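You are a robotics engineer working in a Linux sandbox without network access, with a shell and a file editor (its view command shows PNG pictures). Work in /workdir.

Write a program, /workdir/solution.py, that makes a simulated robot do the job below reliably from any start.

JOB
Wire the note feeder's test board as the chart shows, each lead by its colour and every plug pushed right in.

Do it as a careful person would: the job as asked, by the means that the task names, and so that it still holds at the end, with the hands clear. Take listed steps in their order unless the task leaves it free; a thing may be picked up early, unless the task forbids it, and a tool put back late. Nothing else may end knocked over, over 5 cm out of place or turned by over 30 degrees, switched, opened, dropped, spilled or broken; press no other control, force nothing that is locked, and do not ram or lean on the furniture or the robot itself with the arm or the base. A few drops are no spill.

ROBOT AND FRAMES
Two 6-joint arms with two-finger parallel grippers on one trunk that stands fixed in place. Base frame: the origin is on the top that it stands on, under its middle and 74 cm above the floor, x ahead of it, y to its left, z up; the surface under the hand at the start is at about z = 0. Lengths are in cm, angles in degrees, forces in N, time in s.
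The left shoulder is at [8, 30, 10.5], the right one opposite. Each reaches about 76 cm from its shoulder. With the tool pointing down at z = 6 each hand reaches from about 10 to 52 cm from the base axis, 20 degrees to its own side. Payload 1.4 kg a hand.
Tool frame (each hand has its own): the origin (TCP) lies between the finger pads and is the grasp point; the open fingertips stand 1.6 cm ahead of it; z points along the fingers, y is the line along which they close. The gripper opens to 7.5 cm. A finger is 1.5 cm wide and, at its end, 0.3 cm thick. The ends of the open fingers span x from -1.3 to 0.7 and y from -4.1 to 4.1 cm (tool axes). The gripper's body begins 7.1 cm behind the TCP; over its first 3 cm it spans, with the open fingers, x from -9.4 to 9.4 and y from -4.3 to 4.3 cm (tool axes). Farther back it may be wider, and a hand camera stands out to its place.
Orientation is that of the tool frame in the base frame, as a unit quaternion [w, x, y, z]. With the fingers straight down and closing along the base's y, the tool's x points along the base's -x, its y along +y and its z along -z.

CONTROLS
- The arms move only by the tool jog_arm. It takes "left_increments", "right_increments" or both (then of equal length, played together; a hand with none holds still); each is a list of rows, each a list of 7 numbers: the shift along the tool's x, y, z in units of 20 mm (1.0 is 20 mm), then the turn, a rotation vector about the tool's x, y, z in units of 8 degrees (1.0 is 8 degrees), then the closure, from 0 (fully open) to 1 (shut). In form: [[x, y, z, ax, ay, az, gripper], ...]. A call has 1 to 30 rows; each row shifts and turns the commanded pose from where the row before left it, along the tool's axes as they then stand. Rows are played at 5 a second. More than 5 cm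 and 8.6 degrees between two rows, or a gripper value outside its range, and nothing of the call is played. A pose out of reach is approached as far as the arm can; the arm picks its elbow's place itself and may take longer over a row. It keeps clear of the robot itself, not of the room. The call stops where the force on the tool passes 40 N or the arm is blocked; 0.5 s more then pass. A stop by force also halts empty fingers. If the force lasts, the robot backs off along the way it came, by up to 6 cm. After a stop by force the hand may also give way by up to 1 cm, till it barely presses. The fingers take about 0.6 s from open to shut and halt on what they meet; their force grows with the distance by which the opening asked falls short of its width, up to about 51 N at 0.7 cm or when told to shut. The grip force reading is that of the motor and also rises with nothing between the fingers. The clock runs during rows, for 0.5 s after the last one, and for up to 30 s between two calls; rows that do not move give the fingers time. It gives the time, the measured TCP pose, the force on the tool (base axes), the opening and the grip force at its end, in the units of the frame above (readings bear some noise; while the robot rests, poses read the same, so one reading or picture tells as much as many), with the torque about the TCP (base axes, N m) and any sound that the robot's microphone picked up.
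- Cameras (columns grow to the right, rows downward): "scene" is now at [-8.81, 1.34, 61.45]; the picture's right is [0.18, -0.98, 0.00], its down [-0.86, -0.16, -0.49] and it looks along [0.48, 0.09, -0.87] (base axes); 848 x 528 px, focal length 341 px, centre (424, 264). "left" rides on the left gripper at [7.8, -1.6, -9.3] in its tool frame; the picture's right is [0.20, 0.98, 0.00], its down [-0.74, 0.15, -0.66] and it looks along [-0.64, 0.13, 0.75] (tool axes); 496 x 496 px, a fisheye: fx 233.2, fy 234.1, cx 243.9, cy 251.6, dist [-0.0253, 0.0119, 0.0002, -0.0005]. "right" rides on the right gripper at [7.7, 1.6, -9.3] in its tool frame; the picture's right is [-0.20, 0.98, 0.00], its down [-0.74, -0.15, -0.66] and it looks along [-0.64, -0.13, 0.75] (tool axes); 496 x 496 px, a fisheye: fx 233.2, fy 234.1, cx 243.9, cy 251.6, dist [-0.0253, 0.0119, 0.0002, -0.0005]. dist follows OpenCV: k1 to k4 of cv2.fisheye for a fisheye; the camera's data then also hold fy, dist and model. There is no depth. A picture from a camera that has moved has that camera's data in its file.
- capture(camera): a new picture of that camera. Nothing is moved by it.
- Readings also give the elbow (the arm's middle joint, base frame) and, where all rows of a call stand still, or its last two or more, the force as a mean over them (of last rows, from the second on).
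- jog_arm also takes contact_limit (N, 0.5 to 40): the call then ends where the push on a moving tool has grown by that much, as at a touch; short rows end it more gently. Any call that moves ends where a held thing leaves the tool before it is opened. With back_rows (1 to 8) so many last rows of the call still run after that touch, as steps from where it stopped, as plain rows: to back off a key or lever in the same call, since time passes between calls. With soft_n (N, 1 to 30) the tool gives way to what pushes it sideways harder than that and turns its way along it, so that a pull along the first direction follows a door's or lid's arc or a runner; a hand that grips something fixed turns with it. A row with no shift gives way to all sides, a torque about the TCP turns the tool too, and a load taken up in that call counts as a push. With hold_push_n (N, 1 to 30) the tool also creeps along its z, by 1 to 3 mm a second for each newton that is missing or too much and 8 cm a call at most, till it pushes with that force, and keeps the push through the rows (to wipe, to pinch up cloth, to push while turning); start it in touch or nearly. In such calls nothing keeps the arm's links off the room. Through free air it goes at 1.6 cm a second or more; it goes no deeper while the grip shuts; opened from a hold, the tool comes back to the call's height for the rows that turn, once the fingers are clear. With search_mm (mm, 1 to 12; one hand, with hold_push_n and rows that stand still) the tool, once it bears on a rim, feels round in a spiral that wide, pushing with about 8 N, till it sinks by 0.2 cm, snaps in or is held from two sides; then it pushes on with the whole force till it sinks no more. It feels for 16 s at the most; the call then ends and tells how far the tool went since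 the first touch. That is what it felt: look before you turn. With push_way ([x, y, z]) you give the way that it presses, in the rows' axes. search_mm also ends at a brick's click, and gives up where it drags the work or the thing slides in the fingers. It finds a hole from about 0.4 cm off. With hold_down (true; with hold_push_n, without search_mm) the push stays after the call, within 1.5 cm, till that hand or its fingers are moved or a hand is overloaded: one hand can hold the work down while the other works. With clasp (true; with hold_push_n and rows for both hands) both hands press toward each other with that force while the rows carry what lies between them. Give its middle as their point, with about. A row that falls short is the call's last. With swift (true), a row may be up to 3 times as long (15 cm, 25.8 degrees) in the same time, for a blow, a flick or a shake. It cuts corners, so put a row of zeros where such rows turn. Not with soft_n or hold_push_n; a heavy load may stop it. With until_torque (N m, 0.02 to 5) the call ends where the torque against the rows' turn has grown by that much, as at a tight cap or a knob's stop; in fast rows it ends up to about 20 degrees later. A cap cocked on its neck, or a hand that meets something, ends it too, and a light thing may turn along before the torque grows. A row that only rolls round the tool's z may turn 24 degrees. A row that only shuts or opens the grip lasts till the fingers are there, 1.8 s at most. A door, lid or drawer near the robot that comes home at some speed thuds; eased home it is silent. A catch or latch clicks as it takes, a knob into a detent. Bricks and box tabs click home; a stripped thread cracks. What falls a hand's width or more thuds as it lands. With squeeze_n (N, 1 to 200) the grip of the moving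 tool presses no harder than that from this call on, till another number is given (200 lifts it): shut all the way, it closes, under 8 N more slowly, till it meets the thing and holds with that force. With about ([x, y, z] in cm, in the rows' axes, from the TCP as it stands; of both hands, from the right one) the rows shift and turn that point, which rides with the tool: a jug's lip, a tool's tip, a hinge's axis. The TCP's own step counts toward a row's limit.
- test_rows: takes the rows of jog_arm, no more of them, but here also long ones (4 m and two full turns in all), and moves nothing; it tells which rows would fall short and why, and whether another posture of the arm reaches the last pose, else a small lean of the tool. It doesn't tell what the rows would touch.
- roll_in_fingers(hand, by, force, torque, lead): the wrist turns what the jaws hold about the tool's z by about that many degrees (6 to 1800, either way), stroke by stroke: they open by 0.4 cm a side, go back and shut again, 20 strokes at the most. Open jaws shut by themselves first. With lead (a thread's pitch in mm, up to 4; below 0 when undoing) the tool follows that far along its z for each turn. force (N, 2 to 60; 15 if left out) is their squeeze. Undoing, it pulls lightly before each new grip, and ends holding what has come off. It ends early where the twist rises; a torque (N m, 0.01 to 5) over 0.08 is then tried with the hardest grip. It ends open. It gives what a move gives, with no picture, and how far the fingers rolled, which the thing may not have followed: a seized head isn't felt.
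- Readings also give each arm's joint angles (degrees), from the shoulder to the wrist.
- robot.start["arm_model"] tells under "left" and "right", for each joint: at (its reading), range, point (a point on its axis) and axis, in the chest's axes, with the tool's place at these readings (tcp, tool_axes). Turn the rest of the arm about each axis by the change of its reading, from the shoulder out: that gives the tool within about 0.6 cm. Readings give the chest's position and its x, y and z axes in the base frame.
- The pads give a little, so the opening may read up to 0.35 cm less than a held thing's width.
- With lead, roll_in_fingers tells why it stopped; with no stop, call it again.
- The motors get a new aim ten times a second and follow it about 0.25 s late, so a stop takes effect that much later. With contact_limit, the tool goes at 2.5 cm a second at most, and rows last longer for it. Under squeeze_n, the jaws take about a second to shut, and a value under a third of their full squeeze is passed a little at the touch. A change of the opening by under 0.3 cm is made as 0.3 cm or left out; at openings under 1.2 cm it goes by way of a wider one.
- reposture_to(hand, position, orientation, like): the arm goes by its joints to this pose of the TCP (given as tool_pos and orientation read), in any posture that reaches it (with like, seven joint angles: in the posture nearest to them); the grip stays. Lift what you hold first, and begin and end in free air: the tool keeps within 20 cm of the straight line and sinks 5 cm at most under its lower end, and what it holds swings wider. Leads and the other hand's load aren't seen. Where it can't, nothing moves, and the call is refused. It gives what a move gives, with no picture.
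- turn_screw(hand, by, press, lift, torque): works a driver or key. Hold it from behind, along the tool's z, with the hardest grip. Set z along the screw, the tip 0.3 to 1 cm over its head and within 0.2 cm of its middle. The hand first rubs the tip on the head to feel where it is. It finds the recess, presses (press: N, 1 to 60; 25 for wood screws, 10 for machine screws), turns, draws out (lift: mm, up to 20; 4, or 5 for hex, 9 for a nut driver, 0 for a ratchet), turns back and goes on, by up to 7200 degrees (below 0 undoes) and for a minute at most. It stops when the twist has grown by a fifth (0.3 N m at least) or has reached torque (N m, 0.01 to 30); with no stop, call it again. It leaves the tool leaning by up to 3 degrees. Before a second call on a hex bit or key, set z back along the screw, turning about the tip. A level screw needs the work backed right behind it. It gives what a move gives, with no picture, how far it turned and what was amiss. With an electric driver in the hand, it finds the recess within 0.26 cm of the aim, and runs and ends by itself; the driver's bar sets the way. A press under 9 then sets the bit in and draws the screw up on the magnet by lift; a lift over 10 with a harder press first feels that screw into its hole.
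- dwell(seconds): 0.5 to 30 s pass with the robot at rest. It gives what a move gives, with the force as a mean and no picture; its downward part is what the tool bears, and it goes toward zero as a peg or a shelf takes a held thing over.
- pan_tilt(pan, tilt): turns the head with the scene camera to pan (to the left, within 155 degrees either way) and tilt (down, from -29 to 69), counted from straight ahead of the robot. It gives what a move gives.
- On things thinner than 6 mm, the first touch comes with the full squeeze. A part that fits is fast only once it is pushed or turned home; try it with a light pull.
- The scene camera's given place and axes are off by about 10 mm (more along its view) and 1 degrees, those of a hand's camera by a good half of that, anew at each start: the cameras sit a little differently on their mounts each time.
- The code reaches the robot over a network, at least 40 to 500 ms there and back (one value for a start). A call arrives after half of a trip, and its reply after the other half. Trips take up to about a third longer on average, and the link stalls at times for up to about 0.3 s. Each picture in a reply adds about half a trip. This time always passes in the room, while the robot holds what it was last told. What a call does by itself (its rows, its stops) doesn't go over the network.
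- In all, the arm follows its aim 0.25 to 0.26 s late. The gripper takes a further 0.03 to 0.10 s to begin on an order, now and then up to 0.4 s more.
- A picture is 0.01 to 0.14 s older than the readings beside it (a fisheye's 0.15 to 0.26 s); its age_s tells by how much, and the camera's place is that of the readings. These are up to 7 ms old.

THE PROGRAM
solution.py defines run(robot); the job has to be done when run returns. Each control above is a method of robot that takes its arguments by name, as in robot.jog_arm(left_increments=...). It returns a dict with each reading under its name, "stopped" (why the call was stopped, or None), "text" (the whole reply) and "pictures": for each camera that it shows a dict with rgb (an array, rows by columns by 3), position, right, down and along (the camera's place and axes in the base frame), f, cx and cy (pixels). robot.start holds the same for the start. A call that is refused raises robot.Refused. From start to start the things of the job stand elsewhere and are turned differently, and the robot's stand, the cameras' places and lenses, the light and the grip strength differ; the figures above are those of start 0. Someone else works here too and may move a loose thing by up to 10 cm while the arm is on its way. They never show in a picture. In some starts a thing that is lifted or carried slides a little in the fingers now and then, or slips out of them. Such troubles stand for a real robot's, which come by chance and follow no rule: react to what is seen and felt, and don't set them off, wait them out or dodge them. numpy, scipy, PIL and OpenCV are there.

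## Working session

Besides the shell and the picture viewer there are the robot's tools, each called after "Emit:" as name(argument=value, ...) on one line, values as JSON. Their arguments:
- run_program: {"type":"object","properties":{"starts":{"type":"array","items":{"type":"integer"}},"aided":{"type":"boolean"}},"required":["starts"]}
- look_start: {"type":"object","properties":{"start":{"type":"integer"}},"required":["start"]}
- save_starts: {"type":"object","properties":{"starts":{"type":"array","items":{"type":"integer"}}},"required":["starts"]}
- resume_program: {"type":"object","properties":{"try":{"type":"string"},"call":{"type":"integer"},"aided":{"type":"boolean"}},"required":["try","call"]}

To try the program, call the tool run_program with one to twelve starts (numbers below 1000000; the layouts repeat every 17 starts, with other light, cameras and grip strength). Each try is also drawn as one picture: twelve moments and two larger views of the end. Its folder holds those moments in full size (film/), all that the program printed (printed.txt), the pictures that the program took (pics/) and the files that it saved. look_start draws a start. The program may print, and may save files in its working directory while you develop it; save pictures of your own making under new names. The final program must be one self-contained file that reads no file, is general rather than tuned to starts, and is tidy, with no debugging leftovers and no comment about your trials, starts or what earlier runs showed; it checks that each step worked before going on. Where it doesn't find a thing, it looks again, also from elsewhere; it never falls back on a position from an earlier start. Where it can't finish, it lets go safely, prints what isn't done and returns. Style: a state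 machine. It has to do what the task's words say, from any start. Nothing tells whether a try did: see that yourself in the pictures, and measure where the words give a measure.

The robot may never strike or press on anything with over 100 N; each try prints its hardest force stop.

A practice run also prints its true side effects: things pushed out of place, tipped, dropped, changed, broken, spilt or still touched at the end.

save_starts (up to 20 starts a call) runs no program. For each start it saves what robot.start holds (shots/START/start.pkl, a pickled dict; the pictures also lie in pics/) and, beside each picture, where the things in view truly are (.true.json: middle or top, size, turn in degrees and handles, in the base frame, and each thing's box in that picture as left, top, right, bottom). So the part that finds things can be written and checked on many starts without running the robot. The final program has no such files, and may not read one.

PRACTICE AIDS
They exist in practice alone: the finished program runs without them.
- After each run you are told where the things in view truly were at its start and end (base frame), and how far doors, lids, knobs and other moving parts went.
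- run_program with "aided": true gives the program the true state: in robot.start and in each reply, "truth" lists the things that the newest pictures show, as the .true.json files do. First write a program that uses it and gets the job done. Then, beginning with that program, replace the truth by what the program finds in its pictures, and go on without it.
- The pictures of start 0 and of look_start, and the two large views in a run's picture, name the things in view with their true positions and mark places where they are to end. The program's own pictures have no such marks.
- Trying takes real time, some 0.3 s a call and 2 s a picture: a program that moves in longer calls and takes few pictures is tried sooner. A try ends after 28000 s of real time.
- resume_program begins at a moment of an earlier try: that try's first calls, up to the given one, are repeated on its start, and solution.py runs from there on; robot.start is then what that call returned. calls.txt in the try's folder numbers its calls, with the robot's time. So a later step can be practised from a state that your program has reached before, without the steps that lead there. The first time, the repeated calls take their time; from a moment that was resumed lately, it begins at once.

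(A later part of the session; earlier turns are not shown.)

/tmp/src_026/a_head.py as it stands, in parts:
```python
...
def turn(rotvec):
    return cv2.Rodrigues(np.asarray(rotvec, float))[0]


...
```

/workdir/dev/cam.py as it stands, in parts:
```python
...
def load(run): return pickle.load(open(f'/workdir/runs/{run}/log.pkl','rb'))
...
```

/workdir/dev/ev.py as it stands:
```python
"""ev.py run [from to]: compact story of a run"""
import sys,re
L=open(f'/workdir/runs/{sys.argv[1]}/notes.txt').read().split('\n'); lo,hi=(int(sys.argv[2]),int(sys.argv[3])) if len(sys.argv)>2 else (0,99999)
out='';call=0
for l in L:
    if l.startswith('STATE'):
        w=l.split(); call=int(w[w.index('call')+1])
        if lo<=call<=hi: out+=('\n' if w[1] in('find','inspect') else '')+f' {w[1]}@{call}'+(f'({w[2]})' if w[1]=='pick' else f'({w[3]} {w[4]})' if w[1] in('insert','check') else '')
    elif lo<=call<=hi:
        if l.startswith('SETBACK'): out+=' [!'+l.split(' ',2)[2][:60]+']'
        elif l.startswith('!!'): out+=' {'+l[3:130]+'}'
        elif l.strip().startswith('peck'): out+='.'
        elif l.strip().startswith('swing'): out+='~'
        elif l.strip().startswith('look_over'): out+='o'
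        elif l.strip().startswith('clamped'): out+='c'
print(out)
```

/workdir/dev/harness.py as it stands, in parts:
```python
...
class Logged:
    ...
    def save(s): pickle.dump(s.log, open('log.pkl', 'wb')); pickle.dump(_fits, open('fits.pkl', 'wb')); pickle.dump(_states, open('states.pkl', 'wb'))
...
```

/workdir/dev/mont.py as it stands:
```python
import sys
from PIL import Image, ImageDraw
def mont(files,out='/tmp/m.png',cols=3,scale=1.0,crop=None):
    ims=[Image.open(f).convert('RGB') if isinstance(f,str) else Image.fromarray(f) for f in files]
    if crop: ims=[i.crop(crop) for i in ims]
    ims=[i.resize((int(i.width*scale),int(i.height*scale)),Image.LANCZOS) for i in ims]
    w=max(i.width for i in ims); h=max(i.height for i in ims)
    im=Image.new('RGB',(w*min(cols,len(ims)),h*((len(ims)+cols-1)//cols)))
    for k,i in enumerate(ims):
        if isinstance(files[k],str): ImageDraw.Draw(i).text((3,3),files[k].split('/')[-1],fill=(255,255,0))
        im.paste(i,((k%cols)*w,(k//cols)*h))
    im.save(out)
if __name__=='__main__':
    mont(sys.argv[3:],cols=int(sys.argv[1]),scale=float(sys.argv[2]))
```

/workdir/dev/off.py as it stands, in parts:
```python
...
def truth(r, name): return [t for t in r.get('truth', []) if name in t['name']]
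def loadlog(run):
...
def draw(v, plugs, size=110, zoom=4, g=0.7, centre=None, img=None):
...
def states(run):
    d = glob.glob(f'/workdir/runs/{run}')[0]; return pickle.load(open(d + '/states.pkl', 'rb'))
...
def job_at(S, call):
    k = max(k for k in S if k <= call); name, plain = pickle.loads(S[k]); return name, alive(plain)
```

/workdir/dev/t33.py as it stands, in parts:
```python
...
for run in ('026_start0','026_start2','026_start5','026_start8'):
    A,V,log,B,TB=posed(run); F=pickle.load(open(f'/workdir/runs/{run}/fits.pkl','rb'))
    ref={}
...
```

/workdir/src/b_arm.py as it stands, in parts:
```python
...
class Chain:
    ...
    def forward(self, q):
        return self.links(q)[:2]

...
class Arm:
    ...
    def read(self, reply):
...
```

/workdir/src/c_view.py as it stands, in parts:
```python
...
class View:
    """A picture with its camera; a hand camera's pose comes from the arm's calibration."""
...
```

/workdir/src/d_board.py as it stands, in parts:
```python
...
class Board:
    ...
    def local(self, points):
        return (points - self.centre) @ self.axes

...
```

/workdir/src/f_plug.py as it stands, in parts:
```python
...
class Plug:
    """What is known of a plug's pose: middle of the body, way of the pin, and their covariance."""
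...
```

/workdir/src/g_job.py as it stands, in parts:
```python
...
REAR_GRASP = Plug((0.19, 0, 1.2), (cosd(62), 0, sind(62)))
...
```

```bash
cd /workdir; for s in 0 2 5 8 11 13; do echo "== $s"; python3 dev/ev.py 029_start$s | cut -c1-260 | head -9; done; cat dev/t34.py
```

```text
== 0
 survey@0 calibrate@4 plan@57oo
 find@63o pick@65(red) present@79 clamp@80c regrasp@94 approach@113~ insert@119(BATTERY +).. seat@124 check@147(BATTERY +)
 find@149o pick@151(yellow) present@163 clamp@164c regrasp@178 approach@193 insert@195(BUTTON IN).. seat@200 check@232(BUTTON IN)
 find@234oo pick@238(yellow) present@248 clamp@249c regrasp@263 approach@278 insert@279(SWITCH OUT).. seat@284 check@305(SWITCH OUT)
 find@307o pick@310(black) present@327 clamp@328c regrasp@340 approach@358 insert@360(MOTOR -).... seat@369 check@390(MOTOR -)
 find@392oo pick@396(black) present@406 clamp@407 [!the right arm cannot reach [31.8 -3.3 17.2]] recover@409 present@411 clamp@412 [!the right arm cannot reach [25.6 -5.3 20.5]] recover@414 fetch@416
 find@420oo pick@424(black) present@434 clamp@435 [!the right arm cannot reach [28.4 -6.5 16. ]] recover@437 present@439 clamp@440c regrasp@451 approach@470 insert@472(BATTERY -) [!the board has been moved] recover@474 fetch@476
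 find@480oo pick@484(black) [!neither hand can get at the black plug] recover@484
 find@489oo pick@493(black) [!neither hand can get at the black plug] recover@493
== 2
 survey@0 calibrate@4 plan@57oo
 find@63o pick@65(red) present@79 clamp@80c regrasp@95 approach@113~ insert@119(BATTERY +).. seat@124 check@147(BATTERY +)
 find@149o pick@151(yellow) present@165 clamp@166c regrasp@179 approach@197 insert@199(BUTTON IN).. seat@204 check@226(BUTTON IN)
 find@228oo pick@232(yellow) present@242 clamp@243c regrasp@254 approach@272 insert@273(SWITCH OUT).. seat@278 check@312(SWITCH OUT)
 find@314o pick@317(black) present@332 clamp@333c regrasp@344 approach@359 insert@361(MOTOR -).. seat@366 check@389(MOTOR -)
 find@391oo pick@395(black) present@406 clamp@407c regrasp@418 approach@436 insert@437(BATTERY -) [!the board has been moved] recover@439 approach@441 insert@442(BATTERY -).... seat@451 check@474(BATTERY -)
 find@476ooooooooooooooooooo [!no loose blue plug is to be seen] recover@518
 find@523oo pick@527(blue) [!neither hand can get at the blue plug] recover@527
 find@532o pick@534(blue) [!neither hand can get at the blue plug] recover@534
== 5
 survey@0 calibrate@4 plan@57oo
 find@63o pick@65(red) present@75 clamp@76c regrasp@88 approach@105~ insert@111(BATTERY +).. seat@116 check@139(BATTERY +)
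 find@141o pick@143(yellow) present@156 clamp@157c regrasp@171 approach@186 insert@188(BUTTON IN).. seat@193 check@215(BUTTON IN)
 find@217oo pick@221(yellow) present@232 clamp@233c regrasp@247 approach@262 insert@264(SWITCH OUT).. seat@269 check@290(SWITCH OUT)
 find@292oooooo pick@305(black) {stopped stopped in row 1 (left hand): the held thing left the tool; the commanded pose is now the measured one} [!the black plug is no longer in the left hand] recover@318
 find@323o pick@325(black) present@337~ clamp@341 [!the right arm cannot reach [28.4 -3.5 16.7]] recover@343 fetch@345
 find@349oo pick@353(black) present@365 clamp@366 [!the right arm cannot reach [23.4 -5.  18.9]] recover@368 present@370 clamp@371c regrasp@384 approach@401 insert@403(MOTOR -).. seat@408 check@431(MOTOR -)
 find@433oo pick@437(black) present@447 clamp@448c regrasp@462 approach@477 insert@478(BATTERY -).. seat@483 check@505(BATTERY -)
 find@507 [!no free way for the left arm] recover@507
== 8
 survey@0 calibrate@4 plan@58oo
 find@64o pick@66(red) present@77 clamp@78c regrasp@92 approach@108~ insert@114(BATTERY +).. seat@119 check@142(BATTERY +)
 find@144o pick@146(yellow) present@158 clamp@159c regrasp@173 approach@189 insert@191(BUTTON IN).. seat@196 check@243(BUTTON IN)
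 find@245oo pick@249(yellow) present@259 clamp@260 [!the right arm cannot reach [37.  -0.9 16.4]] recover@262 present@264 clamp@265 [!the right arm cannot reach [29.2 -2.1 17.9]] recover@267 fetch@269 [!no free way for the left arm] recover@269 present@271 cla
 find@340o pick@343(black) [!the left hand shut to 0.0 cm, not on a plug's body] recover@354
 find@359o pick@362(black) [!the left hand shut to 0.0 cm, not on a plug's body] recover@373
 find@378o pick@381(black) [!the left hand shut to 0.0 cm, not on a plug's body] recover@394
 find@399o pick@402(black) [!the left hand shut to 0.0 cm, not on a plug's body] recover@413
 find@418o pick@420(black) present@436 clamp@437c regrasp@451 approach@466 insert@468(MOTOR -).... seat@477 check@500(MOTOR -)
== 11
 survey@0 calibrate@4 plan@58oo
 find@64o pick@66(red) present@76 clamp@77c regrasp@91 approach@109~ insert@115(BATTERY +)... seat@122 check@144(BATTERY +)
 find@146o pick@148(yellow) present@162 clamp@163c regrasp@178 approach@196 insert@198(BUTTON IN).. seat@203 check@226(BUTTON IN)
 find@228oo pick@232(yellow) present@244 clamp@245c regrasp@262 approach@279 insert@280(SWITCH OUT) [!the board has been moved] recover@282 approach@284 insert@285(SWITCH OUT).. seat@290 check@311(SWITCH OUT)
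 find@313o pick@316(black) present@329 clamp@331c regrasp@343 approach@361 insert@363(MOTOR -).. seat@368 check@390(MOTOR -)
 find@392ooo pick@398(black) present@411 clamp@412c regrasp@426 approach@441 insert@442(BATTERY -) [!the board has been moved] recover@444 approach@446 [!the left hand cannot get at socket BATTERY -] recover@446 fetch@448
 find@452oo pick@456(black) present@469 clamp@470c regrasp@482 approach@497 insert@498(BATTERY -).. seat@503 check@547(BATTERY -)
 find@551o pick@553(blue) present@566~ clamp@571c regrasp@583 approach@600 insert@602(MOTOR +).. seat@607 check@642(MOTOR +)
 find@644oo pick@648(red) present@660 clamp@661c regrasp@678 approach@696 insert@697(SWITCH IN).. seat@702 check@725(SWITCH IN)
== 13
 survey@0 calibrate@4 plan@58oo
 find@63o pick@65(red) present@78 clamp@79c regrasp@90 approach@108~ insert@114(BATTERY +).. seat@119 check@142(BATTERY +)
 find@144o pick@146(yellow) present@160 clamp@161c regrasp@172 approach@187 insert@189(BUTTON IN).. seat@194 check@240(BUTTON IN)
 find@242oo pick@246(yellow) present@258 clamp@259c regrasp@274 approach@289 insert@290(SWITCH OUT) [!socket SWITCH OUT is not seen where it was] recover@292 approach@295 insert@296(SWITCH OUT) [!socket SWITCH OUT is not seen where it was] recover@298 fetch@30
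 find@304ooooo pick@314(yellow) [!the left hand shut to 0.0 cm, not on a plug's body] recover@325
 find@330o pick@332(yellow) [!the left hand shut to 0.0 cm, not on a plug's body] recover@343
 find@348o pick@350(yellow) present@366 clamp@367c regrasp@381 approach@399 insert@400(SWITCH OUT) [!the board has been moved] recover@402 approach@405 insert@406(SWITCH OUT) [!socket SWITCH OUT is not seen where it was] recover@408 fetch@411
 find@415o pick@417(black) present@431 clamp@432c regrasp@448 approach@464 insert@466(MOTOR -) [!the board has been moved] recover@468 approach@470 insert@471(MOTOR -)... seat@478 check@501(MOTOR -)
 find@503oo pick@507(black) present@520 clamp@521c regrasp@533 approach@551 insert@553(BATTERY -).. seat@558 check@591(BATTERY -)
"""t34.py run...: per carry (approach state), the hand's path and the far end's azimuth about the plug"""
exec(open('/workdir/dev/off.py').read())
for run in sys.argv[1:]:
    log=pickle.load(open(f'/workdir/runs/{run}/log.pkl','rb')); S=states(run); keys=sorted(S)
    st=loadlog(run)[0][2] if 0 else None
    ch=Chain(log[0][2]['arm_model']['left'],log[0][2]['chest position'],log[0][2]['chest axes'])
    for k,k2 in zip(keys,keys[1:]):
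        name,plain=pickle.loads(S[k]); j=plain[1]
        if name!='approach': continue
        col=j['colour']
        def tr(i,step):
            while 0<=i<len(log):
                r=log[i][2]
                if r.get('pictures') and [t for t in r.get('truth',[]) if t['name']==col+' plug']: return r['truth']
                i+=step
        b=j['room'][1]['board'][1]; B=Board(*b['centre'][:2],b['yaw'])
        def far(T,p): 
            P=[np.array(t['centre']) for t in T or [] if t['name']==col+' plug']; P=[x for x in P if math.dist(x,p)>4]
            return P[0] if P else None
        p0=np.array(log[k][2].get('left_tool_pos') or log[k-1][2]['left_tool_pos']); 
        f0=next((x for x in (far(tr(i,-1),p0) for i in range(k,k-30,-1)) if x is not None and x[2]<8),None)
        pe=np.array(log[k2][2]['left_tool_pos'])
        f1=next((x for x in (far(tr(i,1),pe) for i in range(k2+1,min(k2+60,len(log)))) if x is not None),None)
        out=''
        q0=np.radians(log[k-1][2]['left_joint angles'] if 'left_joint angles' in log[k-1][2] else log[k-2][2]['left_joint angles'])[JOINTS]
        Q=[q0]+[np.radians(log[i][2]['left_joint angles'])[JOINTS] for i in range(k+1,k2+1) if 'left_joint angles' in log[i][2]]
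        if len(Q)==2 and f0 is not None:
            for s in np.linspace(0,1,6):
                p,R=ch.forward(Q[0]+(Q[1]-Q[0])*s); d=R.T@(f0-p); x=d@(sind(62),0,-cosd(62))
                out+=f' {B.local(p).round().astype(int)[:2]}{math.degrees(math.atan2(d[1],-x)):.0f}°'
        print(run[-6:],k,col,'far',None if f0 is None else B.local(f0).round(),'->',None if f1 is None else B.local(f1).round(),out)
```

```bash
cd /workdir && cat > dev/t42.py <<'EOF'
"""t42.py run from to: commanded path of the left hand in the (believed) board frame"""
exec(open('/workdir/dev/off.py').read())
run,a,b=sys.argv[1],int(sys.argv[2]),int(sys.argv[3]); step=int(sys.argv[4]) if len(sys.argv)>4 else 3
log=pickle.load(open(f'/workdir/runs/{run}/log.pkl','rb')); S=states(run); n,j=job_at(S,a); B=j.room.board; L=j.left
print(n,j.colour,'leash',None if j.room.leash is None else B.local(j.room.leash),'load',L.load and (L.load.centre,L.load.axis))
p,R=L.chain.forward(L.aim)
for i in range(a+1,b+1):
    name,kw,r=log[i]
    for k,row in enumerate(kw.get('left_increments',[])):
        p=p+R@(2*np.array(row[:3])); R=R@turn(np.radians(8*np.array(row[3:6])))
        if k%step==0 and j.room.leash is not None:
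            g=L.load or REAR_GRASP; d=R.T@(j.room.leash-p)-g.rear; x=d@np.cross((0,1,0),g.axis)
            print('  ',i,k,B.local(p).round(1),'pin',(B.axes.T@R@g.axis).round(1),'cam',(B.axes.T@R@np.cross((0,1,0),g.axis)).round(1),f'dist {np.linalg.norm(d):.0f} az {math.degrees(math.atan2(d[1],-x)):.0f} rad {math.hypot(d[1],x):.0f} along {d@g.axis:.0f}')
    if 'left_force' in r: print(i,name,'t',r['time'],'force',r['left_force'],r['stopped'],'w',r['left_width'])
    t=truth(r,'board')
    if t: print(i,'board',t[0]['centre'],t[0]['yaw'])
EOF
python3 dev/t42.py 029_start2 436 439; python3 dev/t42.py 029_start11 279 282;  python3 dev/t42.py 029_start13 289 292
```

```text
approach black leash [7.  3.  8.4] load (array([0.15, 0.02, 1.09]), array([0.45, 0.  , 0.89]))
   437 0 [20.7  5.3 21.9] pin [ 1. -0. -0.] cam [ 0.  -0.8  0.5] dist 18 az 68 rad 14 along -12
   437 3 [18.8  5.5 19.4] pin [ 1.  -0.1 -0.3] cam [ 0.  -1.   0.3] dist 16 az 86 rad 14 along -7
   437 6 [16.2  5.1 17.3] pin [ 0.8 -0.1 -0.5] cam [-0.1 -1.   0.1] dist 13 az 102 rad 13 along -2
   437 9 [13.2  4.2 15.8] pin [ 0.7 -0.1 -0.7] cam [-0.3 -0.9 -0.1] dist 10 az 115 rad 10 along 3
   437 12 [ 7.8  5.3 17.8] pin [ 0.6 -0.  -0.8] cam [-0.2 -1.  -0.1] dist 11 az 127 rad 7 along 9
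   437 15 [ 2.4  5.  20. ] pin [ 0.5  0.  -0.9] cam [-0.2 -1.  -0.1] dist 14 az 166 rad 3 along 14
   437 18 [-2.   4.1 20. ] pin [ 0.3  0.1 -0.9] cam [-0.2 -1.  -0.1] dist 16 az -100 rad 5 along 15
   437 21 [-4.9  3.8 15.8] pin [ 0.2  0.  -1. ] cam [-0.5 -0.9 -0.1] dist 15 az -69 rad 10 along 11
   437 24 [-7.5  3.2 12. ] pin [ 0.  0. -1.] cam [-0.7 -0.7 -0. ] dist 15 az -50 rad 14 along 5
   437 27 [-7.5  3.2 12. ] pin [ 0.  0. -1.] cam [-0.7 -0.7 -0. ] dist 15 az -50 rad 14 along 5
437 jog_arm t 838.0 force [0.9, -0.1, 0.5] None w 1.13
437 board [36.0, 35.3, 3.0] -76.0
   438 0 [-7.5  3.2 12. ] pin [ 0.  0. -1.] cam [-0.7 -0.7 -0. ] dist 15 az -50 rad 14 along 5
438 jog_arm t 839.0 force [0.4, 0.1, 2.0] None w 1.13
438 board [36.0, 35.3, 3.0] -76.0
439 board [36.0, 35.3, 3.0] -76.0
approach yellow leash [ 7.  -3.   8.4] load (array([0.36, 0.02, 1.08]), array([0.46, 0.01, 0.89]))
   280 0 [20.7 -4.2 20. ] pin [ 0.9 -0.5 -0.1] cam [-0.3 -0.7  0.6] dist 17 az 78 rad 14 along -10
   280 3 [16.9 -2.7 19.4] pin [ 0.8 -0.4 -0.3] cam [-0.3 -0.9  0.3] dist 14 az 91 rad 14 along -3
   280 6 [12.3 -1.7 18.8] pin [ 0.8 -0.3 -0.6] cam [-0.3 -0.9  0. ] dist 12 az 104 rad 12 along 4
   280 9 [ 7.2 -1.5 18.4] pin [ 0.6 -0.2 -0.8] cam [-0.5 -0.9 -0.2] dist 11 az 121 rad 6 along 9
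   280 12 [ 1.9 -2.1 18.5] pin [ 0.4 -0.  -0.9] cam [-0.6 -0.7 -0.3] dist 13 az -113 rad 1 along 13
   280 15 [-2.4 -2.5 15.1] pin [ 0.2 -0.  -1. ] cam [-0.7 -0.7 -0.1] dist 12 az -44 rad 8 along 10
   280 18 [-6.5 -3.7 12.4] pin [ 0. -0. -1.] cam [-0.9 -0.5  0. ] dist 14 az -27 rad 13 along 6
   280 21 [-7.7 -4.3 11.7] pin [-0.  -0.1 -1. ] cam [-0.9 -0.5  0. ] dist 15 az -22 rad 15 along 4
280 jog_arm t 465.2 force [0.2, -0.6, 0.3] None w 1.11
280 board [31.9, 28.1, 3.0] -73.0
   281 0 [-7.7 -4.3 11.7] pin [-0.  -0.1 -1. ] cam [-0.9 -0.5  0. ] dist 15 az -22 rad 15 along 4
281 jog_arm t 466.0 force [-0.2, -1.1, 0.3] None w 1.11
281 board [31.9, 28.1, 3.0] -73.0
282 board [31.9, 28.1, 3.0] -73.0
approach yellow leash [ 7.  -3.   8.4] load (array([0.31, 0.01, 1.11]), array([ 0.43, -0.01,  0.9 ]))
   290 0 [20.1 -5.7 19.3] pin [ 0.9 -0.3 -0.1] cam [-0.2 -0.8  0.6] dist 16 az 63 rad 13 along -10
   290 3 [17.2 -3.9 18.5] pin [ 0.9 -0.2 -0.4] cam [-0.2 -1.   0.2] dist 14 az 83 rad 13 along -4
   290 6 [13.4 -2.4 17.9] pin [ 0.8 -0.2 -0.6] cam [-0.2 -1.  -0.1] dist 12 az 104 rad 11 along 2
   290 9 [ 8.9 -1.2 17.8] pin [ 0.6 -0.  -0.8] cam [-0.4 -0.9 -0.3] dist 11 az 133 rad 7 along 8
   290 12 [ 3.9 -1.5 17.4] pin [ 0.5 -0.  -0.8] cam [-0.4 -0.9 -0.2] dist 11 az 144 rad 3 along 10
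   290 15 [-0.4 -3.3 17.4] pin [ 0.6 -0.1 -0.8] cam [-0.2 -1.  -0. ] dist 13 az -17 rad 1 along 13
   290 18 [-2.8 -3.6 14.7] pin [ 0.4 -0.1 -0.9] cam [-0.4 -0.9 -0.1] dist 13 az -54 rad 7 along 11
   290 21 [-5.4 -3.5 12.7] pin [ 0.1 -0.1 -1. ] cam [-0.7 -0.7 -0.1] dist 14 az -42 rad 12 along 7
   290 24 [-7.1 -3.3 11.9] pin [-0. -0. -1.] cam [-0.8 -0.5  0. ] dist 15 az -32 rad 14 along 4
290 jog_arm t 549.2 force [0.2, -0.1, 0.8] None w 1.12
290 board [33.7, 33.2, 3.0] -77.0
   291 0 [-7.1 -3.3 11.9] pin [-0. -0. -1.] cam [-0.8 -0.5  0. ] dist 15 az -32 rad 14 along 4
291 jog_arm t 550.3 force [0.7, 0.1, -0.2] None w 1.12
291 board [33.7, 33.2, 3.0] -77.0
292 board [33.7, 33.2, 3.0] -77.0
```

```bash
cd /workdir && for x in "2 436,439,441,444" "11 279,282,441,444" "13 289,292,298,402"; do set -- $x; python3 dev/pv.py 029_start$1 $2 -m left -c 4 -s 0.7; cp /tmp/m.png /tmp/m$1.png; done; python3 -c "
from PIL import Image
I=[Image.open(f'/tmp/m{s}.png') for s in (2,11,13)]; o=Image.new('RGB',(max(i.width for i in I),sum(i.height for i in I))); y=0
for i in I: o.paste(i,(0,y)); y+=i.height
o.save('/tmp/m.png')"
```

```text
[436, 439, 444]
[279, 282, 441, 444]
[289, 292, 298, 402]
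```

View /tmp/m.png

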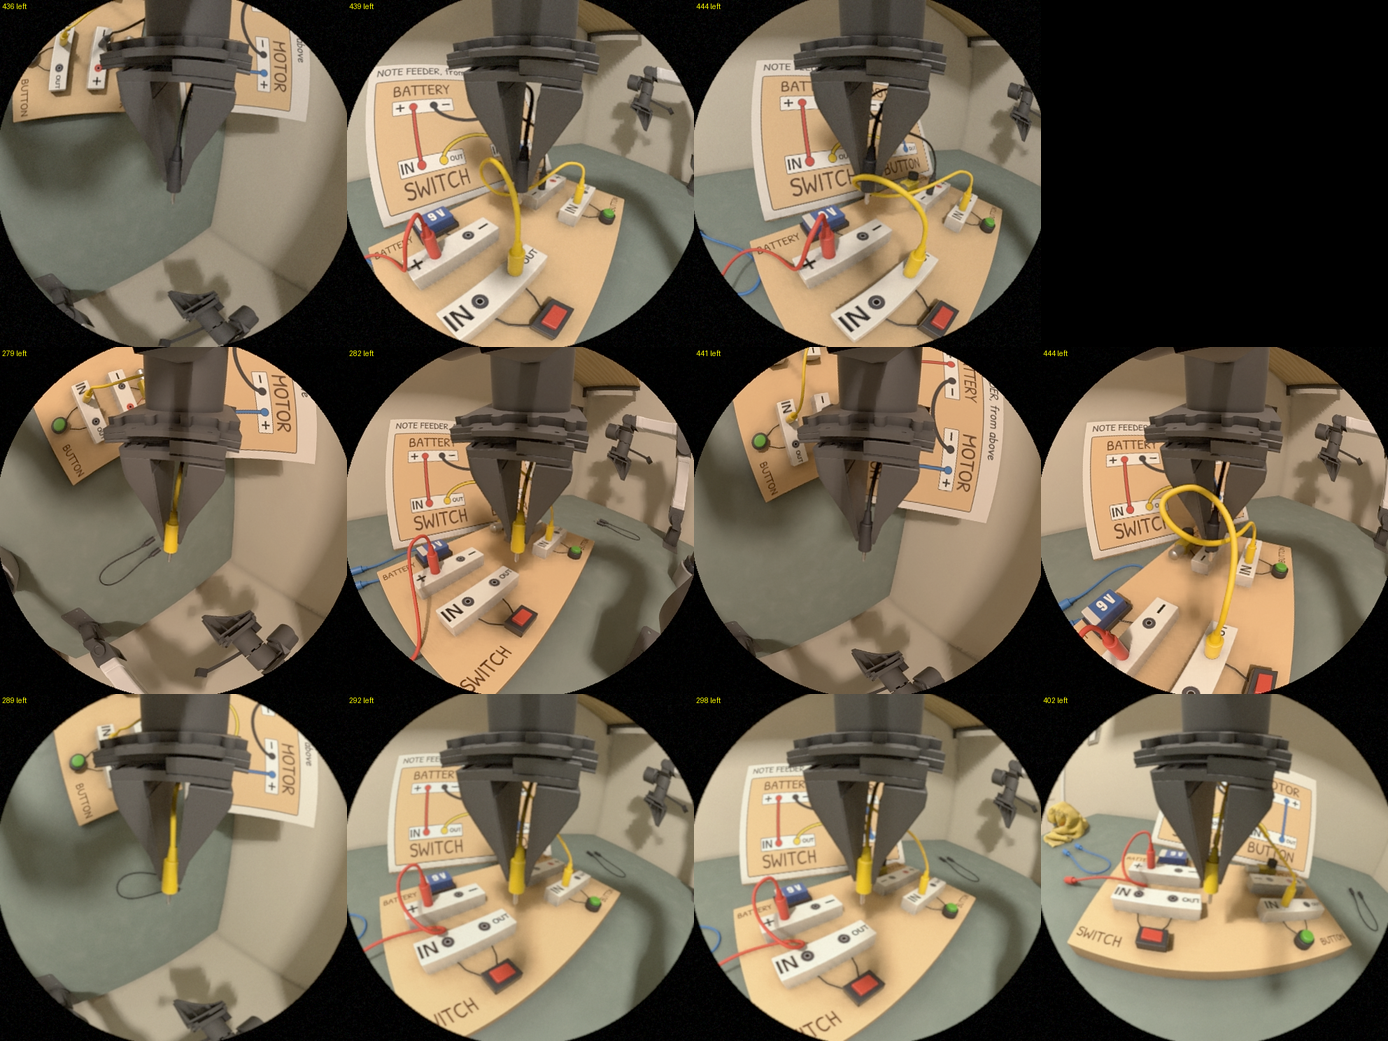

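```bash
cd /workdir && cat > dev/drag.py <<'EOF'
"""drag.py runs: when the board moved; with -a also the cord's azimuth range in every second-plug carry"""
exec(open('/workdir/dev/off.py').read())
for run in [a for a in sys.argv[1:] if a[0]!='-']:
    log=pickle.load(open(f'/workdir/runs/{run}/log.pkl','rb')); S=states(run); keys=sorted(S); last=None; print('==',run); moves={}
    for i,(n,kw,r) in enumerate(log):
        t=truth(r,'board')
        if t:
            P=np.r_[t[0]['centre'][:2],t[0]['yaw']]
            if last is not None and (math.dist(P[:2],last[1][:2])>0.45 or abs(P[2]-last[1][2])>1.5):
                ks=[k for k in keys if last[0]<=k<i] or [max(k for k in keys if k<i)]
                j=pickle.loads(S[ks[0]])[1][1]; print('   MOVED',last[0],i,j['colour'],[pickle.loads(S[k])[0] for k in ks][:4],'second' if j['room'][1]['leash'] is not None else 'first',(P-last[1]).round(1))
            last=i,P
    if '-a' in sys.argv:
      for k,k2 in zip(keys,keys[1:]):
        n,j=job_at(S,k)
        if n!='approach' or j.room.leash is None or j.left.load is None: continue
        L=j.left; p,R=L.chain.forward(L.aim); g=L.load; az=[]
        for i in range(k+1,k2+1):
            for row in log[i][1].get('left_increments',[]):
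                p=p+R@(2*np.array(row[:3])); R=R@turn(np.radians(8*np.array(row[3:6]))); d=R.T@(j.room.leash-p)-g.rear; az.append(math.atan2(d[1],-d@np.cross((0,1,0),g.axis)))
        if az: az=np.degrees(np.unwrap(az)); print(f'   carry {k} {j.colour} az {az[0]:.0f} max {az[np.abs(az).argmax()]:.0f} end {az[-1]:.0f}')
EOF
python3 dev/drag.py -a 029_start0 029_start2 029_start5 029_start8 029_start11 029_start13 | cut -c1-150
```

```text
== 029_start0
   MOVED 470 471 black ['approach'] second [ 4.1  2.7 16. ]
   MOVED 756 757 blue ['present'] second [-1.  -1.4 -5. ]
   carry 278 yellow az 96 max 309 end 309
   carry 470 black az 82 max 312 end 312
   carry 706 red az 53 max 103 end 35
   carry 819 blue az 55 max 63 end -4
   carry 824 blue az 12 max 46 end -17
   carry 1046 black az 59 max 332 end 332
== 029_start2
   MOVED 436 437 black ['approach'] second [ 5.4  3.1 21. ]
   MOVED 476 477 black ['find'] second [  4.3   8.  -14. ]
   MOVED 478 479 black ['find'] second [ 2.5  5.1 -6. ]
   MOVED 480 481 black ['find'] second [  4.1  13.2 -30. ]
   carry 272 yellow az 67 max 300 end 300
   carry 436 black az 68 max 310 end 310
   carry 441 black az -57 max -72 end -68
== 029_start5
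   MOVED 529 530 blue ['present'] first [-0.5  0.4  2. ]
   carry 262 yellow az 96 max 307 end 307
   carry 477 black az 81 max 307 end 305
   carry 654 red az 35 max 358 end 358
   carry 741 blue az 72 max 72 end -41
== 029_start8
   MOVED 553 554 black ['approach'] second [2.1 1.1 7. ]
   MOVED 613 614 black ['approach'] second [ 3.9  4.4 18. ]
   carry 309 yellow az 73 max 302 end 298
   carry 553 black az 52 max 319 end 319
   carry 560 black az -72 max -72 end -4
   carry 613 black az 43 max 318 end 318
   carry 618 black az -49 max -69 end -69
   carry 830 red az 12 max 127 end 15
   carry 913 blue az 23 max 33 end 16
== 029_start11
   MOVED 279 280 yellow ['approach'] second [2.  1.5 5. ]
   MOVED 441 442 black ['approach'] second [ 0.7  7.2 13. ]
   carry 279 yellow az 78 max 338 end 338
   carry 284 yellow az -31 max -51 end -51
   carry 441 black az 44 max 341 end 341
   carry 497 black az 22 max 256 end 256
   carry 696 red az 7 max 103 end 33
   carry 772 blue az 12 max 28 end -9
== 029_start13
   MOVED 289 290 yellow ['approach'] second [-0.1  1.6 -1. ]
   MOVED 405 406 yellow ['approach'] second [0.  1.3 0. ]
   MOVED 411 412 yellow ['fetch'] second [ 0.  -5.7  3. ]
   MOVED 412 413 yellow ['fetch'] second [-0.1 -0.9  0. ]
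   MOVED 684 685 blue ['find'] first [ 1.4 17.5 17. ]
   MOVED 750 751 red ['present'] second [-0.4 -1.9  3. ]
   MOVED 849 850 red ['approach'] second [-1.3 -5.4 14. ]
   carry 289 yellow az 63 max 148 end -32
   carry 295 yellow az -32 max -36 end -36
   carry 399 yellow az 73 max 285 end 285
   carry 405 yellow az -69 max -88 end -88
   carry 551 black az 49 max 340 end 340
   carry 784 red az 29 max 61 end 49
   carry 849 red az 23 max 79 end 37
   carry 854 red az 24 max 24 end 11
   carry 935 blue az 2 max 44 end -10
   carry 1026 yellow az 28 max 76 end -18
```

```bash
cd /workdir && for s in 0 5 8; do grep -B6 'SETBACK clamp' runs/029_start$s/notes.txt | grep 'station\|load\|left belief' | cut -c1-130 | head -9; done; echo; python3 dev/t42.py 029_start0 756 757 4; python3 dev/t42.py 029_start13 750 751 4; python3 dev/t42.py 029_start13 849 850 4
```

```text
  station [32.19  7.5  20.65] -99.76 [-0.74  0.13  0.67] [ 0.7   0.17  0.32 -0.21  0.03]
    load [-1.3  -0.    0.45] 141.97 -0.0 width 1.1 quality 0.08 0.17
    left belief [31.83  7.42 20.67] [ 0.09 -0.97 -0.21] truth [-0.05  0.08  0.14]
  station [30.79  3.97 19.65] -99.37 [-0.76  0.12  0.64] [ 0.42 -0.54 -0.17  0.4   0.25]
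    load [-0.76  0.01  0.44] 162.32 -0.01 width 1.1 quality 0.02 0.06
    left belief [31.26  4.39 19.26] [-0.42 -0.88  0.22] truth [-0.54  0.35 -0.11]
  station [29.16  4.33 19.54] -102.85 [-0.75  0.17  0.64] [ 0.1  -0.47 -0.23  0.21  0.27]
    load [-1.11 -0.    0.65] 140.83 -0.0 width 1.1 quality 0.11 0.19
    left belief [28.68  4.2  19.58] [ 0.06 -0.97 -0.22] truth [-0.01  0.06  0.05]
  station [28.59  7.34 20.36] -101.52 [-0.75  0.15  0.65] [0.18 0.29 0.18 0.06 0.22]
    load [-1.06 -0.    0.39] 132.39 -0.0 width 1.12 quality 0.08 0.11
    left belief [28.27  7.16 20.38] [ 0.1  -0.97 -0.22] truth [-0.13  0.04  0.05]
  station [27.62  5.47 20.06] -104.56 [-0.75  0.19  0.63] [-0.01 -0.09  0.03  0.11  0.35]
    load [-0.75  0.    0.91] 166.15 -0.02 width 1.12 quality 0.19 0.2
    left belief [27.51  5.44 19.95] [-0.28 -0.96  0.01] truth [-0.12  0.25 -0.15]
  station [35.87  8.72 19.75] -94.61 [-0.75  0.06  0.66] [ 0.77  0.11 -0.12 -0.21  0.07]
    load [0.04 0.03 0.73] 134.49 0.04 width 1.1 quality 0.1 0.26
    left belief [36.09  9.83 19.71] [ 0.17 -0.97 -0.19] truth [-1.48  0.23 -0.02]
  station [30.96  8.5  19.72] -95.66 [-0.76  0.08  0.65] [-0.21  0.06 -0.14  0.21  0.23]
    load [0.28 0.01 0.45] 131.57 0.02 width 1.1 quality 0.21 0.29
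    left belief [30.97  8.92 19.61] [-0.07 -1.   -0.05] truth [-1.66  0.55 -0.19]
    load [-0.82  0.03  1.14] 174.15 -0.01 width 1.1 quality 0.42 0.41
    left belief [36.67 28.51 20.52] [ 0.56 -0.83 -0.02] truth [ 0.16 -0.07 -0.09]

present blue leash [11.   3.   8.4] load (array([-0.69,  0.04,  1.51]), array([-0.97, -0.  ,  0.23]))
   757 0 [18.8  9.7  7.6] pin [ 1.  -0.1  0.1] cam [ 0.1  0.  -1. ] dist 10 az -68 rad 8 along -6
   757 4 [21.9  6.7 13.4] pin [ 1.  -0.1  0. ] cam [ 0.1  0.3 -1. ] dist 11 az -106 rad 7 along -9
   757 8 [24.1  1.6 17.7] pin [ 1.  -0.3  0. ] cam [ 0.1  0.5 -0.9] dist 15 az -131 rad 9 along -12
   757 12 [24.6 -3.9 21.2] pin [ 0.9 -0.4  0. ] cam [ 0.3  0.6 -0.7] dist 18 az -139 rad 12 along -14
757 jog_arm t 1250.8 force [-0.4, 3.6, -5.4] None w 1.1
757 board [27.3, 30.2, 3.0] -80.0
present red leash [-11.    3.    8.4] load (array([-0.9 ,  0.03,  0.77]), array([-0.97, -0.02,  0.25]))
   751 0 [-40.1  -0.4   7.1] pin [-1.  -0.1 -0.2] cam [ 0.2  0.  -1. ] dist 28 az 176 rad 5 along -28
   751 4 [-42.6   3.4   9.6] pin [-1.   0.2 -0.1] cam [ 0.1 -0.  -1. ] dist 30 az -115 rad 7 along -29
   751 8 [-43.5   5.3  10.8] pin [-0.9  0.4 -0. ] cam [-0.  -0.1 -1. ] dist 31 az -100 rad 11 along -29
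751 jog_arm t 1413.9 force [0.1, 6.6, -0.9] None w 1.09
751 board [34.6, 43.5, 3.0] -54.0
approach red leash [-11.    3.    8.4] load (array([0.47, 0.01, 1.1 ]), array([ 0.47, -0.01,  0.88]))
   850 0 [ 2.2 -2.1 21.2] pin [ 1.   0.1 -0. ] cam [ 0.1 -0.7  0.7] dist 18 az 23 rad 14 along -11
   850 4 [ 1.4 -2.3 21.4] pin [ 0.9  0.1 -0.3] cam [ 0.2 -0.9  0.4] dist 18 az 45 rad 17 along -6
   850 8 [-2.  -2.  19.8] pin [ 0.8  0.1 -0.7] cam [ 0.1 -1.   0. ] dist 15 az 66 rad 15 along 2
   850 12 [-6.8 -2.  19.3] pin [ 0.4  0.1 -0.9] cam [-0.1 -1.  -0.2] dist 13 az 79 rad 9 along 10
   850 16 [-10.9  -2.2  18.3] pin [ 0.1  0.1 -1. ] cam [-0.5 -0.9 -0.2] dist 12 az 44 rad 4 along 12
   850 20 [-11.1  -2.9  12. ] pin [-0. -0. -1.] cam [-0.6 -0.8  0. ] dist 7 az 37 rad 6 along 5
850 jog_arm t 1594.7 force [-0.3, 0.7, 0.6] None w 1.12
850 board [33.3, 38.1, 3.0] -40.0
```

```bash
cd /workdir && sed -n '/STATE insert black BATTERY - call 498/,/STATE pick blue/p' runs/029_start11/notes.txt | grep -v 'observe\|settle' | cut -c1-150 | head -70; grep 'check.*BATTERY -' runs/029_start11/notes.txt | cut -c1-170
```

```text
STATE insert black BATTERY - call 498 t 806.2
    load [-0.14  0.    0.85] 47.67 0.03 width 1.07 quality -0.0 0.08
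    board 0.34 0.34 [ 0.11 -0.41  0.  ]
    hole [-0.01 -0.06 -0.  ]
    peck [-0.1   0.87  0.  ] depth 0.32 [2.1 0.  3.2] truth (array([ 0.41, -0.01,  3.8 ]), 2)
    miss [ 0.18 -0.5   0.  ] True tilt [7.43 5.  ] truth (array([-0.15,  1.01, -0.8 ]), 15)
    peck [-0.28  1.36  0.  ] depth 0.7 [0.1 0.8 2.8] truth (array([-0.15,  1.01, -0.8 ]), 15)
STATE seat black BATTERY - call 503 t 817.3
    push 6 True [ 0.27  0.02 -1.05] [-1.7  0.4  6.6]
    push 10 True [ 0.25 -0.   -1.11] [-2.3 -0.9 13.3]
    push 14 True [ 0.22 -0.1  -1.31] [-2.  -0.9 17.9]
    push 18 True [ 0.07 -0.17 -1.51] [-2.3 -1.  19.5]
    push 22 True [-0.14 -0.33 -1.76] [-1.4 -1.1 23.4]
    push 26 True [-0.13 -0.4  -1.78] [-5.6 -2.2 27.5]
    push 30 True [-0.18 -0.49 -1.84] [-1.1 -0.3 30.3]
    eased [ 0.41 -0.   -1.12] [-1.4  0.1  0.2] advance 0.42
    truth (array([-0.96,  2.41, -2.  ]), 5)
    push 6 True [ 0.01 -0.05 -1.18] [-3.3 -2.1 11.8]
    push 10 True [-0.02 -0.07 -1.21] [-3.7 -1.9 14.4]
    push 14 True [-0.08 -0.13 -1.49] [-3.3 -0.7 17.7]
    push 18 True [-0.15 -0.2  -1.61] [-3.  -0.7 21.2]
    push 22 True [-0.39 -0.35 -1.83] [-4.1 -2.4 22.6]
    push 26 True [-0.41 -0.38 -1.92] [-3.8 -2.  25.8]
    push 30 True [-0.38 -0.38 -2.05] [-2.9 -1.3 28.8]
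    push 34 True [-0.38 -0.39 -2.17] [-2.2 -1.8 30.5]
    eased [ 0.18  0.15 -1.48] [-3.   0.1  5.3] advance 0.36
    truth (array([-0.79,  2.31, -2.  ]), 7)
    push 6 True [-0.   -0.02 -1.56] [-2.8 -0.8  8.8]
    push 10 True [ 0.   -0.06 -1.6 ] [-2.3 -1.4 14.9]
    push 14 True [-0.06 -0.14 -1.72] [-2.  -1.4 15.7]
    push 18 True [-0.15 -0.2  -1.97] [-2.3 -0.8 19. ]
    push 22 True [-0.37 -0.3  -2.14] [-2.6 -1.7 22. ]
    push 26 True [-0.45 -0.38 -2.22] [-3.4 -0.8 24.3]
    push 30 True [-0.46 -0.46 -2.31] [-5.3 -2.1 32. ]
    eased [ 0.04  0.04 -1.59] [-1.4  0.3  4.5] advance 0.12
    truth (array([-0.67,  2.12, -2.5 ]), 41)
    push 6 True [-0.01 -0.01 -1.63] [-0.9 -1.  10.2]
    push 10 True [-0.03 -0.08 -1.74] [-4.  -1.6 14.3]
    push 14 True [-0.01 -0.13 -1.75] [-1.5 -2.  18.1]
    push 18 True [-0.15 -0.21 -2.07] [-1.7 -0.2 21.4]
    push 22 True [-0.41 -0.34 -2.29] [-2.6 -0.8 22.5]
    push 26 True [-0.45 -0.4  -2.33] [-1.3 -3.1 26.6]
    push 30 True [-0.48 -0.46 -2.41] [-1.6 -2.2 30.9]
    eased [-0.01 -0.07 -1.74] [-3.2 -2.8  7.3] advance 0.15
STATE check black BATTERY - call 547 t 889.1
    check 549 BATTERY - None truth (array([ 0.31,  2.02, -2.5 ]), 39)
    board 0.24 0.23 [-0.15 -0.26  0.  ]
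    check 551 BATTERY - (array([-0.01,  0.02, -0.04]), np.float64(0.10069951114247919)) truth (array([ 1.08,  2.15, -2.7 ]), 47)
STATE find black BATTERY - call 551 t 895.0
    board 0.42 0.42 [0. 0. 0.]
  look_over left [39.37 53.22  0.  ] 553 {'red': [([36.4, 56.6, 0.6], 1.81)], 'blue': [([37.9, 53.1, 0.6], 1.91), ([41.8, 53.7, 1.7], 1.9), ([40.1, 45
STATE pick blue BATTERY - call 553 t 899.5
STATE check black BATTERY - call 547 t 889.1
    check 549 BATTERY - None truth (array([ 0.31,  2.02, -2.5 ]), 39)
    check 551 BATTERY - (array([-0.01,  0.02, -0.04]), np.float64(0.10069951114247919)) truth (array([ 1.08,  2.15, -2.7 ]), 47)
STATE check black BATTERY - call 816 t 1335.3
    check 818 BATTERY - (array([ 0.02, -0.03, -0.11]), np.float64(0.0989285800416779)) truth (array([ 1.13,  2.24, -2.7 ]), 47)
```

```bash
cd /workdir && cat dev/fits.py; grep -n -A4 'STATE clamp.*call 407' runs/029_start0/notes.txt | cut -c1-150
```

```text
"""fits.py run tags... : draw kept fits (green seen, magenta belief)"""
exec(open('/workdir/dev/off.py').read())
import zlib
def fitviews(run):
    log=loadlog(run); F=pickle.load(open(glob.glob(f'/workdir/runs/{run}')[0]+'/fits.pkl','rb')); out=[]
    for tag,colour,p,R,bc,ba,bd,sc,sa,vis in F:
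        pics=log[tag][2]['pictures']; pic=list(pics.values())[0]; v=View(pic); v.p,v.R=p,R; v.tag=tag
        b=Plug(bc,ba); b.doubt=bd; vis=np.unpackbits(np.frombuffer(zlib.decompress(vis),np.uint8))[:v.rgb.shape[0]*v.rgb.shape[1]].reshape(v.rgb.shape[:2]).astype(np.float32)
        out.append((v,colour,b,Plug(sc,sa),vis,log[tag][2].get('truth')))
    return out
if __name__=='__main__':
    import argparse
    ap=argparse.ArgumentParser(); ap.add_argument('run'); ap.add_argument('tags'); ap.add_argument('-c',type=int,default=4); ap.add_argument('-z',type=int,default=4); ap.add_argument('-s',type=int,default=100); ap.add_argument('-u',action='store_true'); ap.add_argument('-g',type=float,default=0.7)
    a=ap.parse_args(); tags=eval('['+a.tags+']'); ims=[]; done=set()
    for v,colour,b,s,vis,_ in fitviews(a.run):
        if v.tag in tags and v.tag not in done:
            done.add(v.tag)
            im=draw(v,[s,b],a.s,a.z,g=a.g,img=v.hue(colour)*(0.4+0.6*vis) if a.u else None); cv2.putText(im,str(v.tag),(4,16),0,0.6,(255,255,0),1); ims.append(im)
    mont(ims,cols=a.c,scale=1,out='/tmp/m.png')
418:STATE clamp black MOTOR - call 407 t 666.5
419-    observe 409 black [1.   0.27 0.44] 20 [-0.02  0.01  0.02] [-0.1   0.02  0.1 ]
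420-    observe 409 black [0.97 0.51 0.5 ] 20 [-0.32 -0.39  0.16] [13.26 -1.87 16.8 ]
421-    load [-1.3  -0.    0.45] 141.97 -0.0 width 1.1 quality 0.08 0.17
422-    left belief [31.83  7.42 20.67] [ 0.09 -0.97 -0.21] truth [-0.05  0.08  0.14]
```

```bash
cd /workdir && cat > dev/fits.py <<'EOF'
"""fits.py run:tag,tag ... : draw kept fits of each picture (1st green, 2nd magenta; prior cyan)"""
exec(open('/workdir/dev/off.py').read())
import argparse
ap=argparse.ArgumentParser(); ap.add_argument('items',nargs='+'); ap.add_argument('-c',type=int,default=4); ap.add_argument('-z',type=int,default=3); ap.add_argument('-s',type=int,default=110); ap.add_argument('-p',action='store_true'); ap.add_argument('-g',type=float,default=0.6)
a=ap.parse_args(); ims=[]
for item in a.items:
    run,tags=item.split(':'); log=loadlog(run); F=pickle.load(open(f'/workdir/runs/{run}/fits.pkl','rb'))
    for t in eval('['+tags+']'):
        fs=[f for f in F if f[0]==t]
        if not fs: print('none',t); continue
        v=View(list(log[t][2]['pictures'].values())[0]); v.p,v.R=fs[0][2],fs[0][3]; P=[]
        for f in fs[:2]: p=Plug(f[7],f[8]); p.seen=f[10]; P.append(p)
        if a.p: P=(P+P)[:2]+[Plug(fs[0][4],fs[0][5])]
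        im=draw(v,P,a.s,a.z,g=a.g); cv2.putText(im,f'{run[9:]}:{t}',(4,16),0,0.6,(255,255,0),1); ims.append(im)
mont(ims,cols=a.c,scale=1,out='/tmp/m.png')
EOF
python3 dev/fits.py 029_start0:406,409,414,437 029_start5:337,343,368 029_start8:259,262,267 029_start11:497,500
```

```text
(no output)
```

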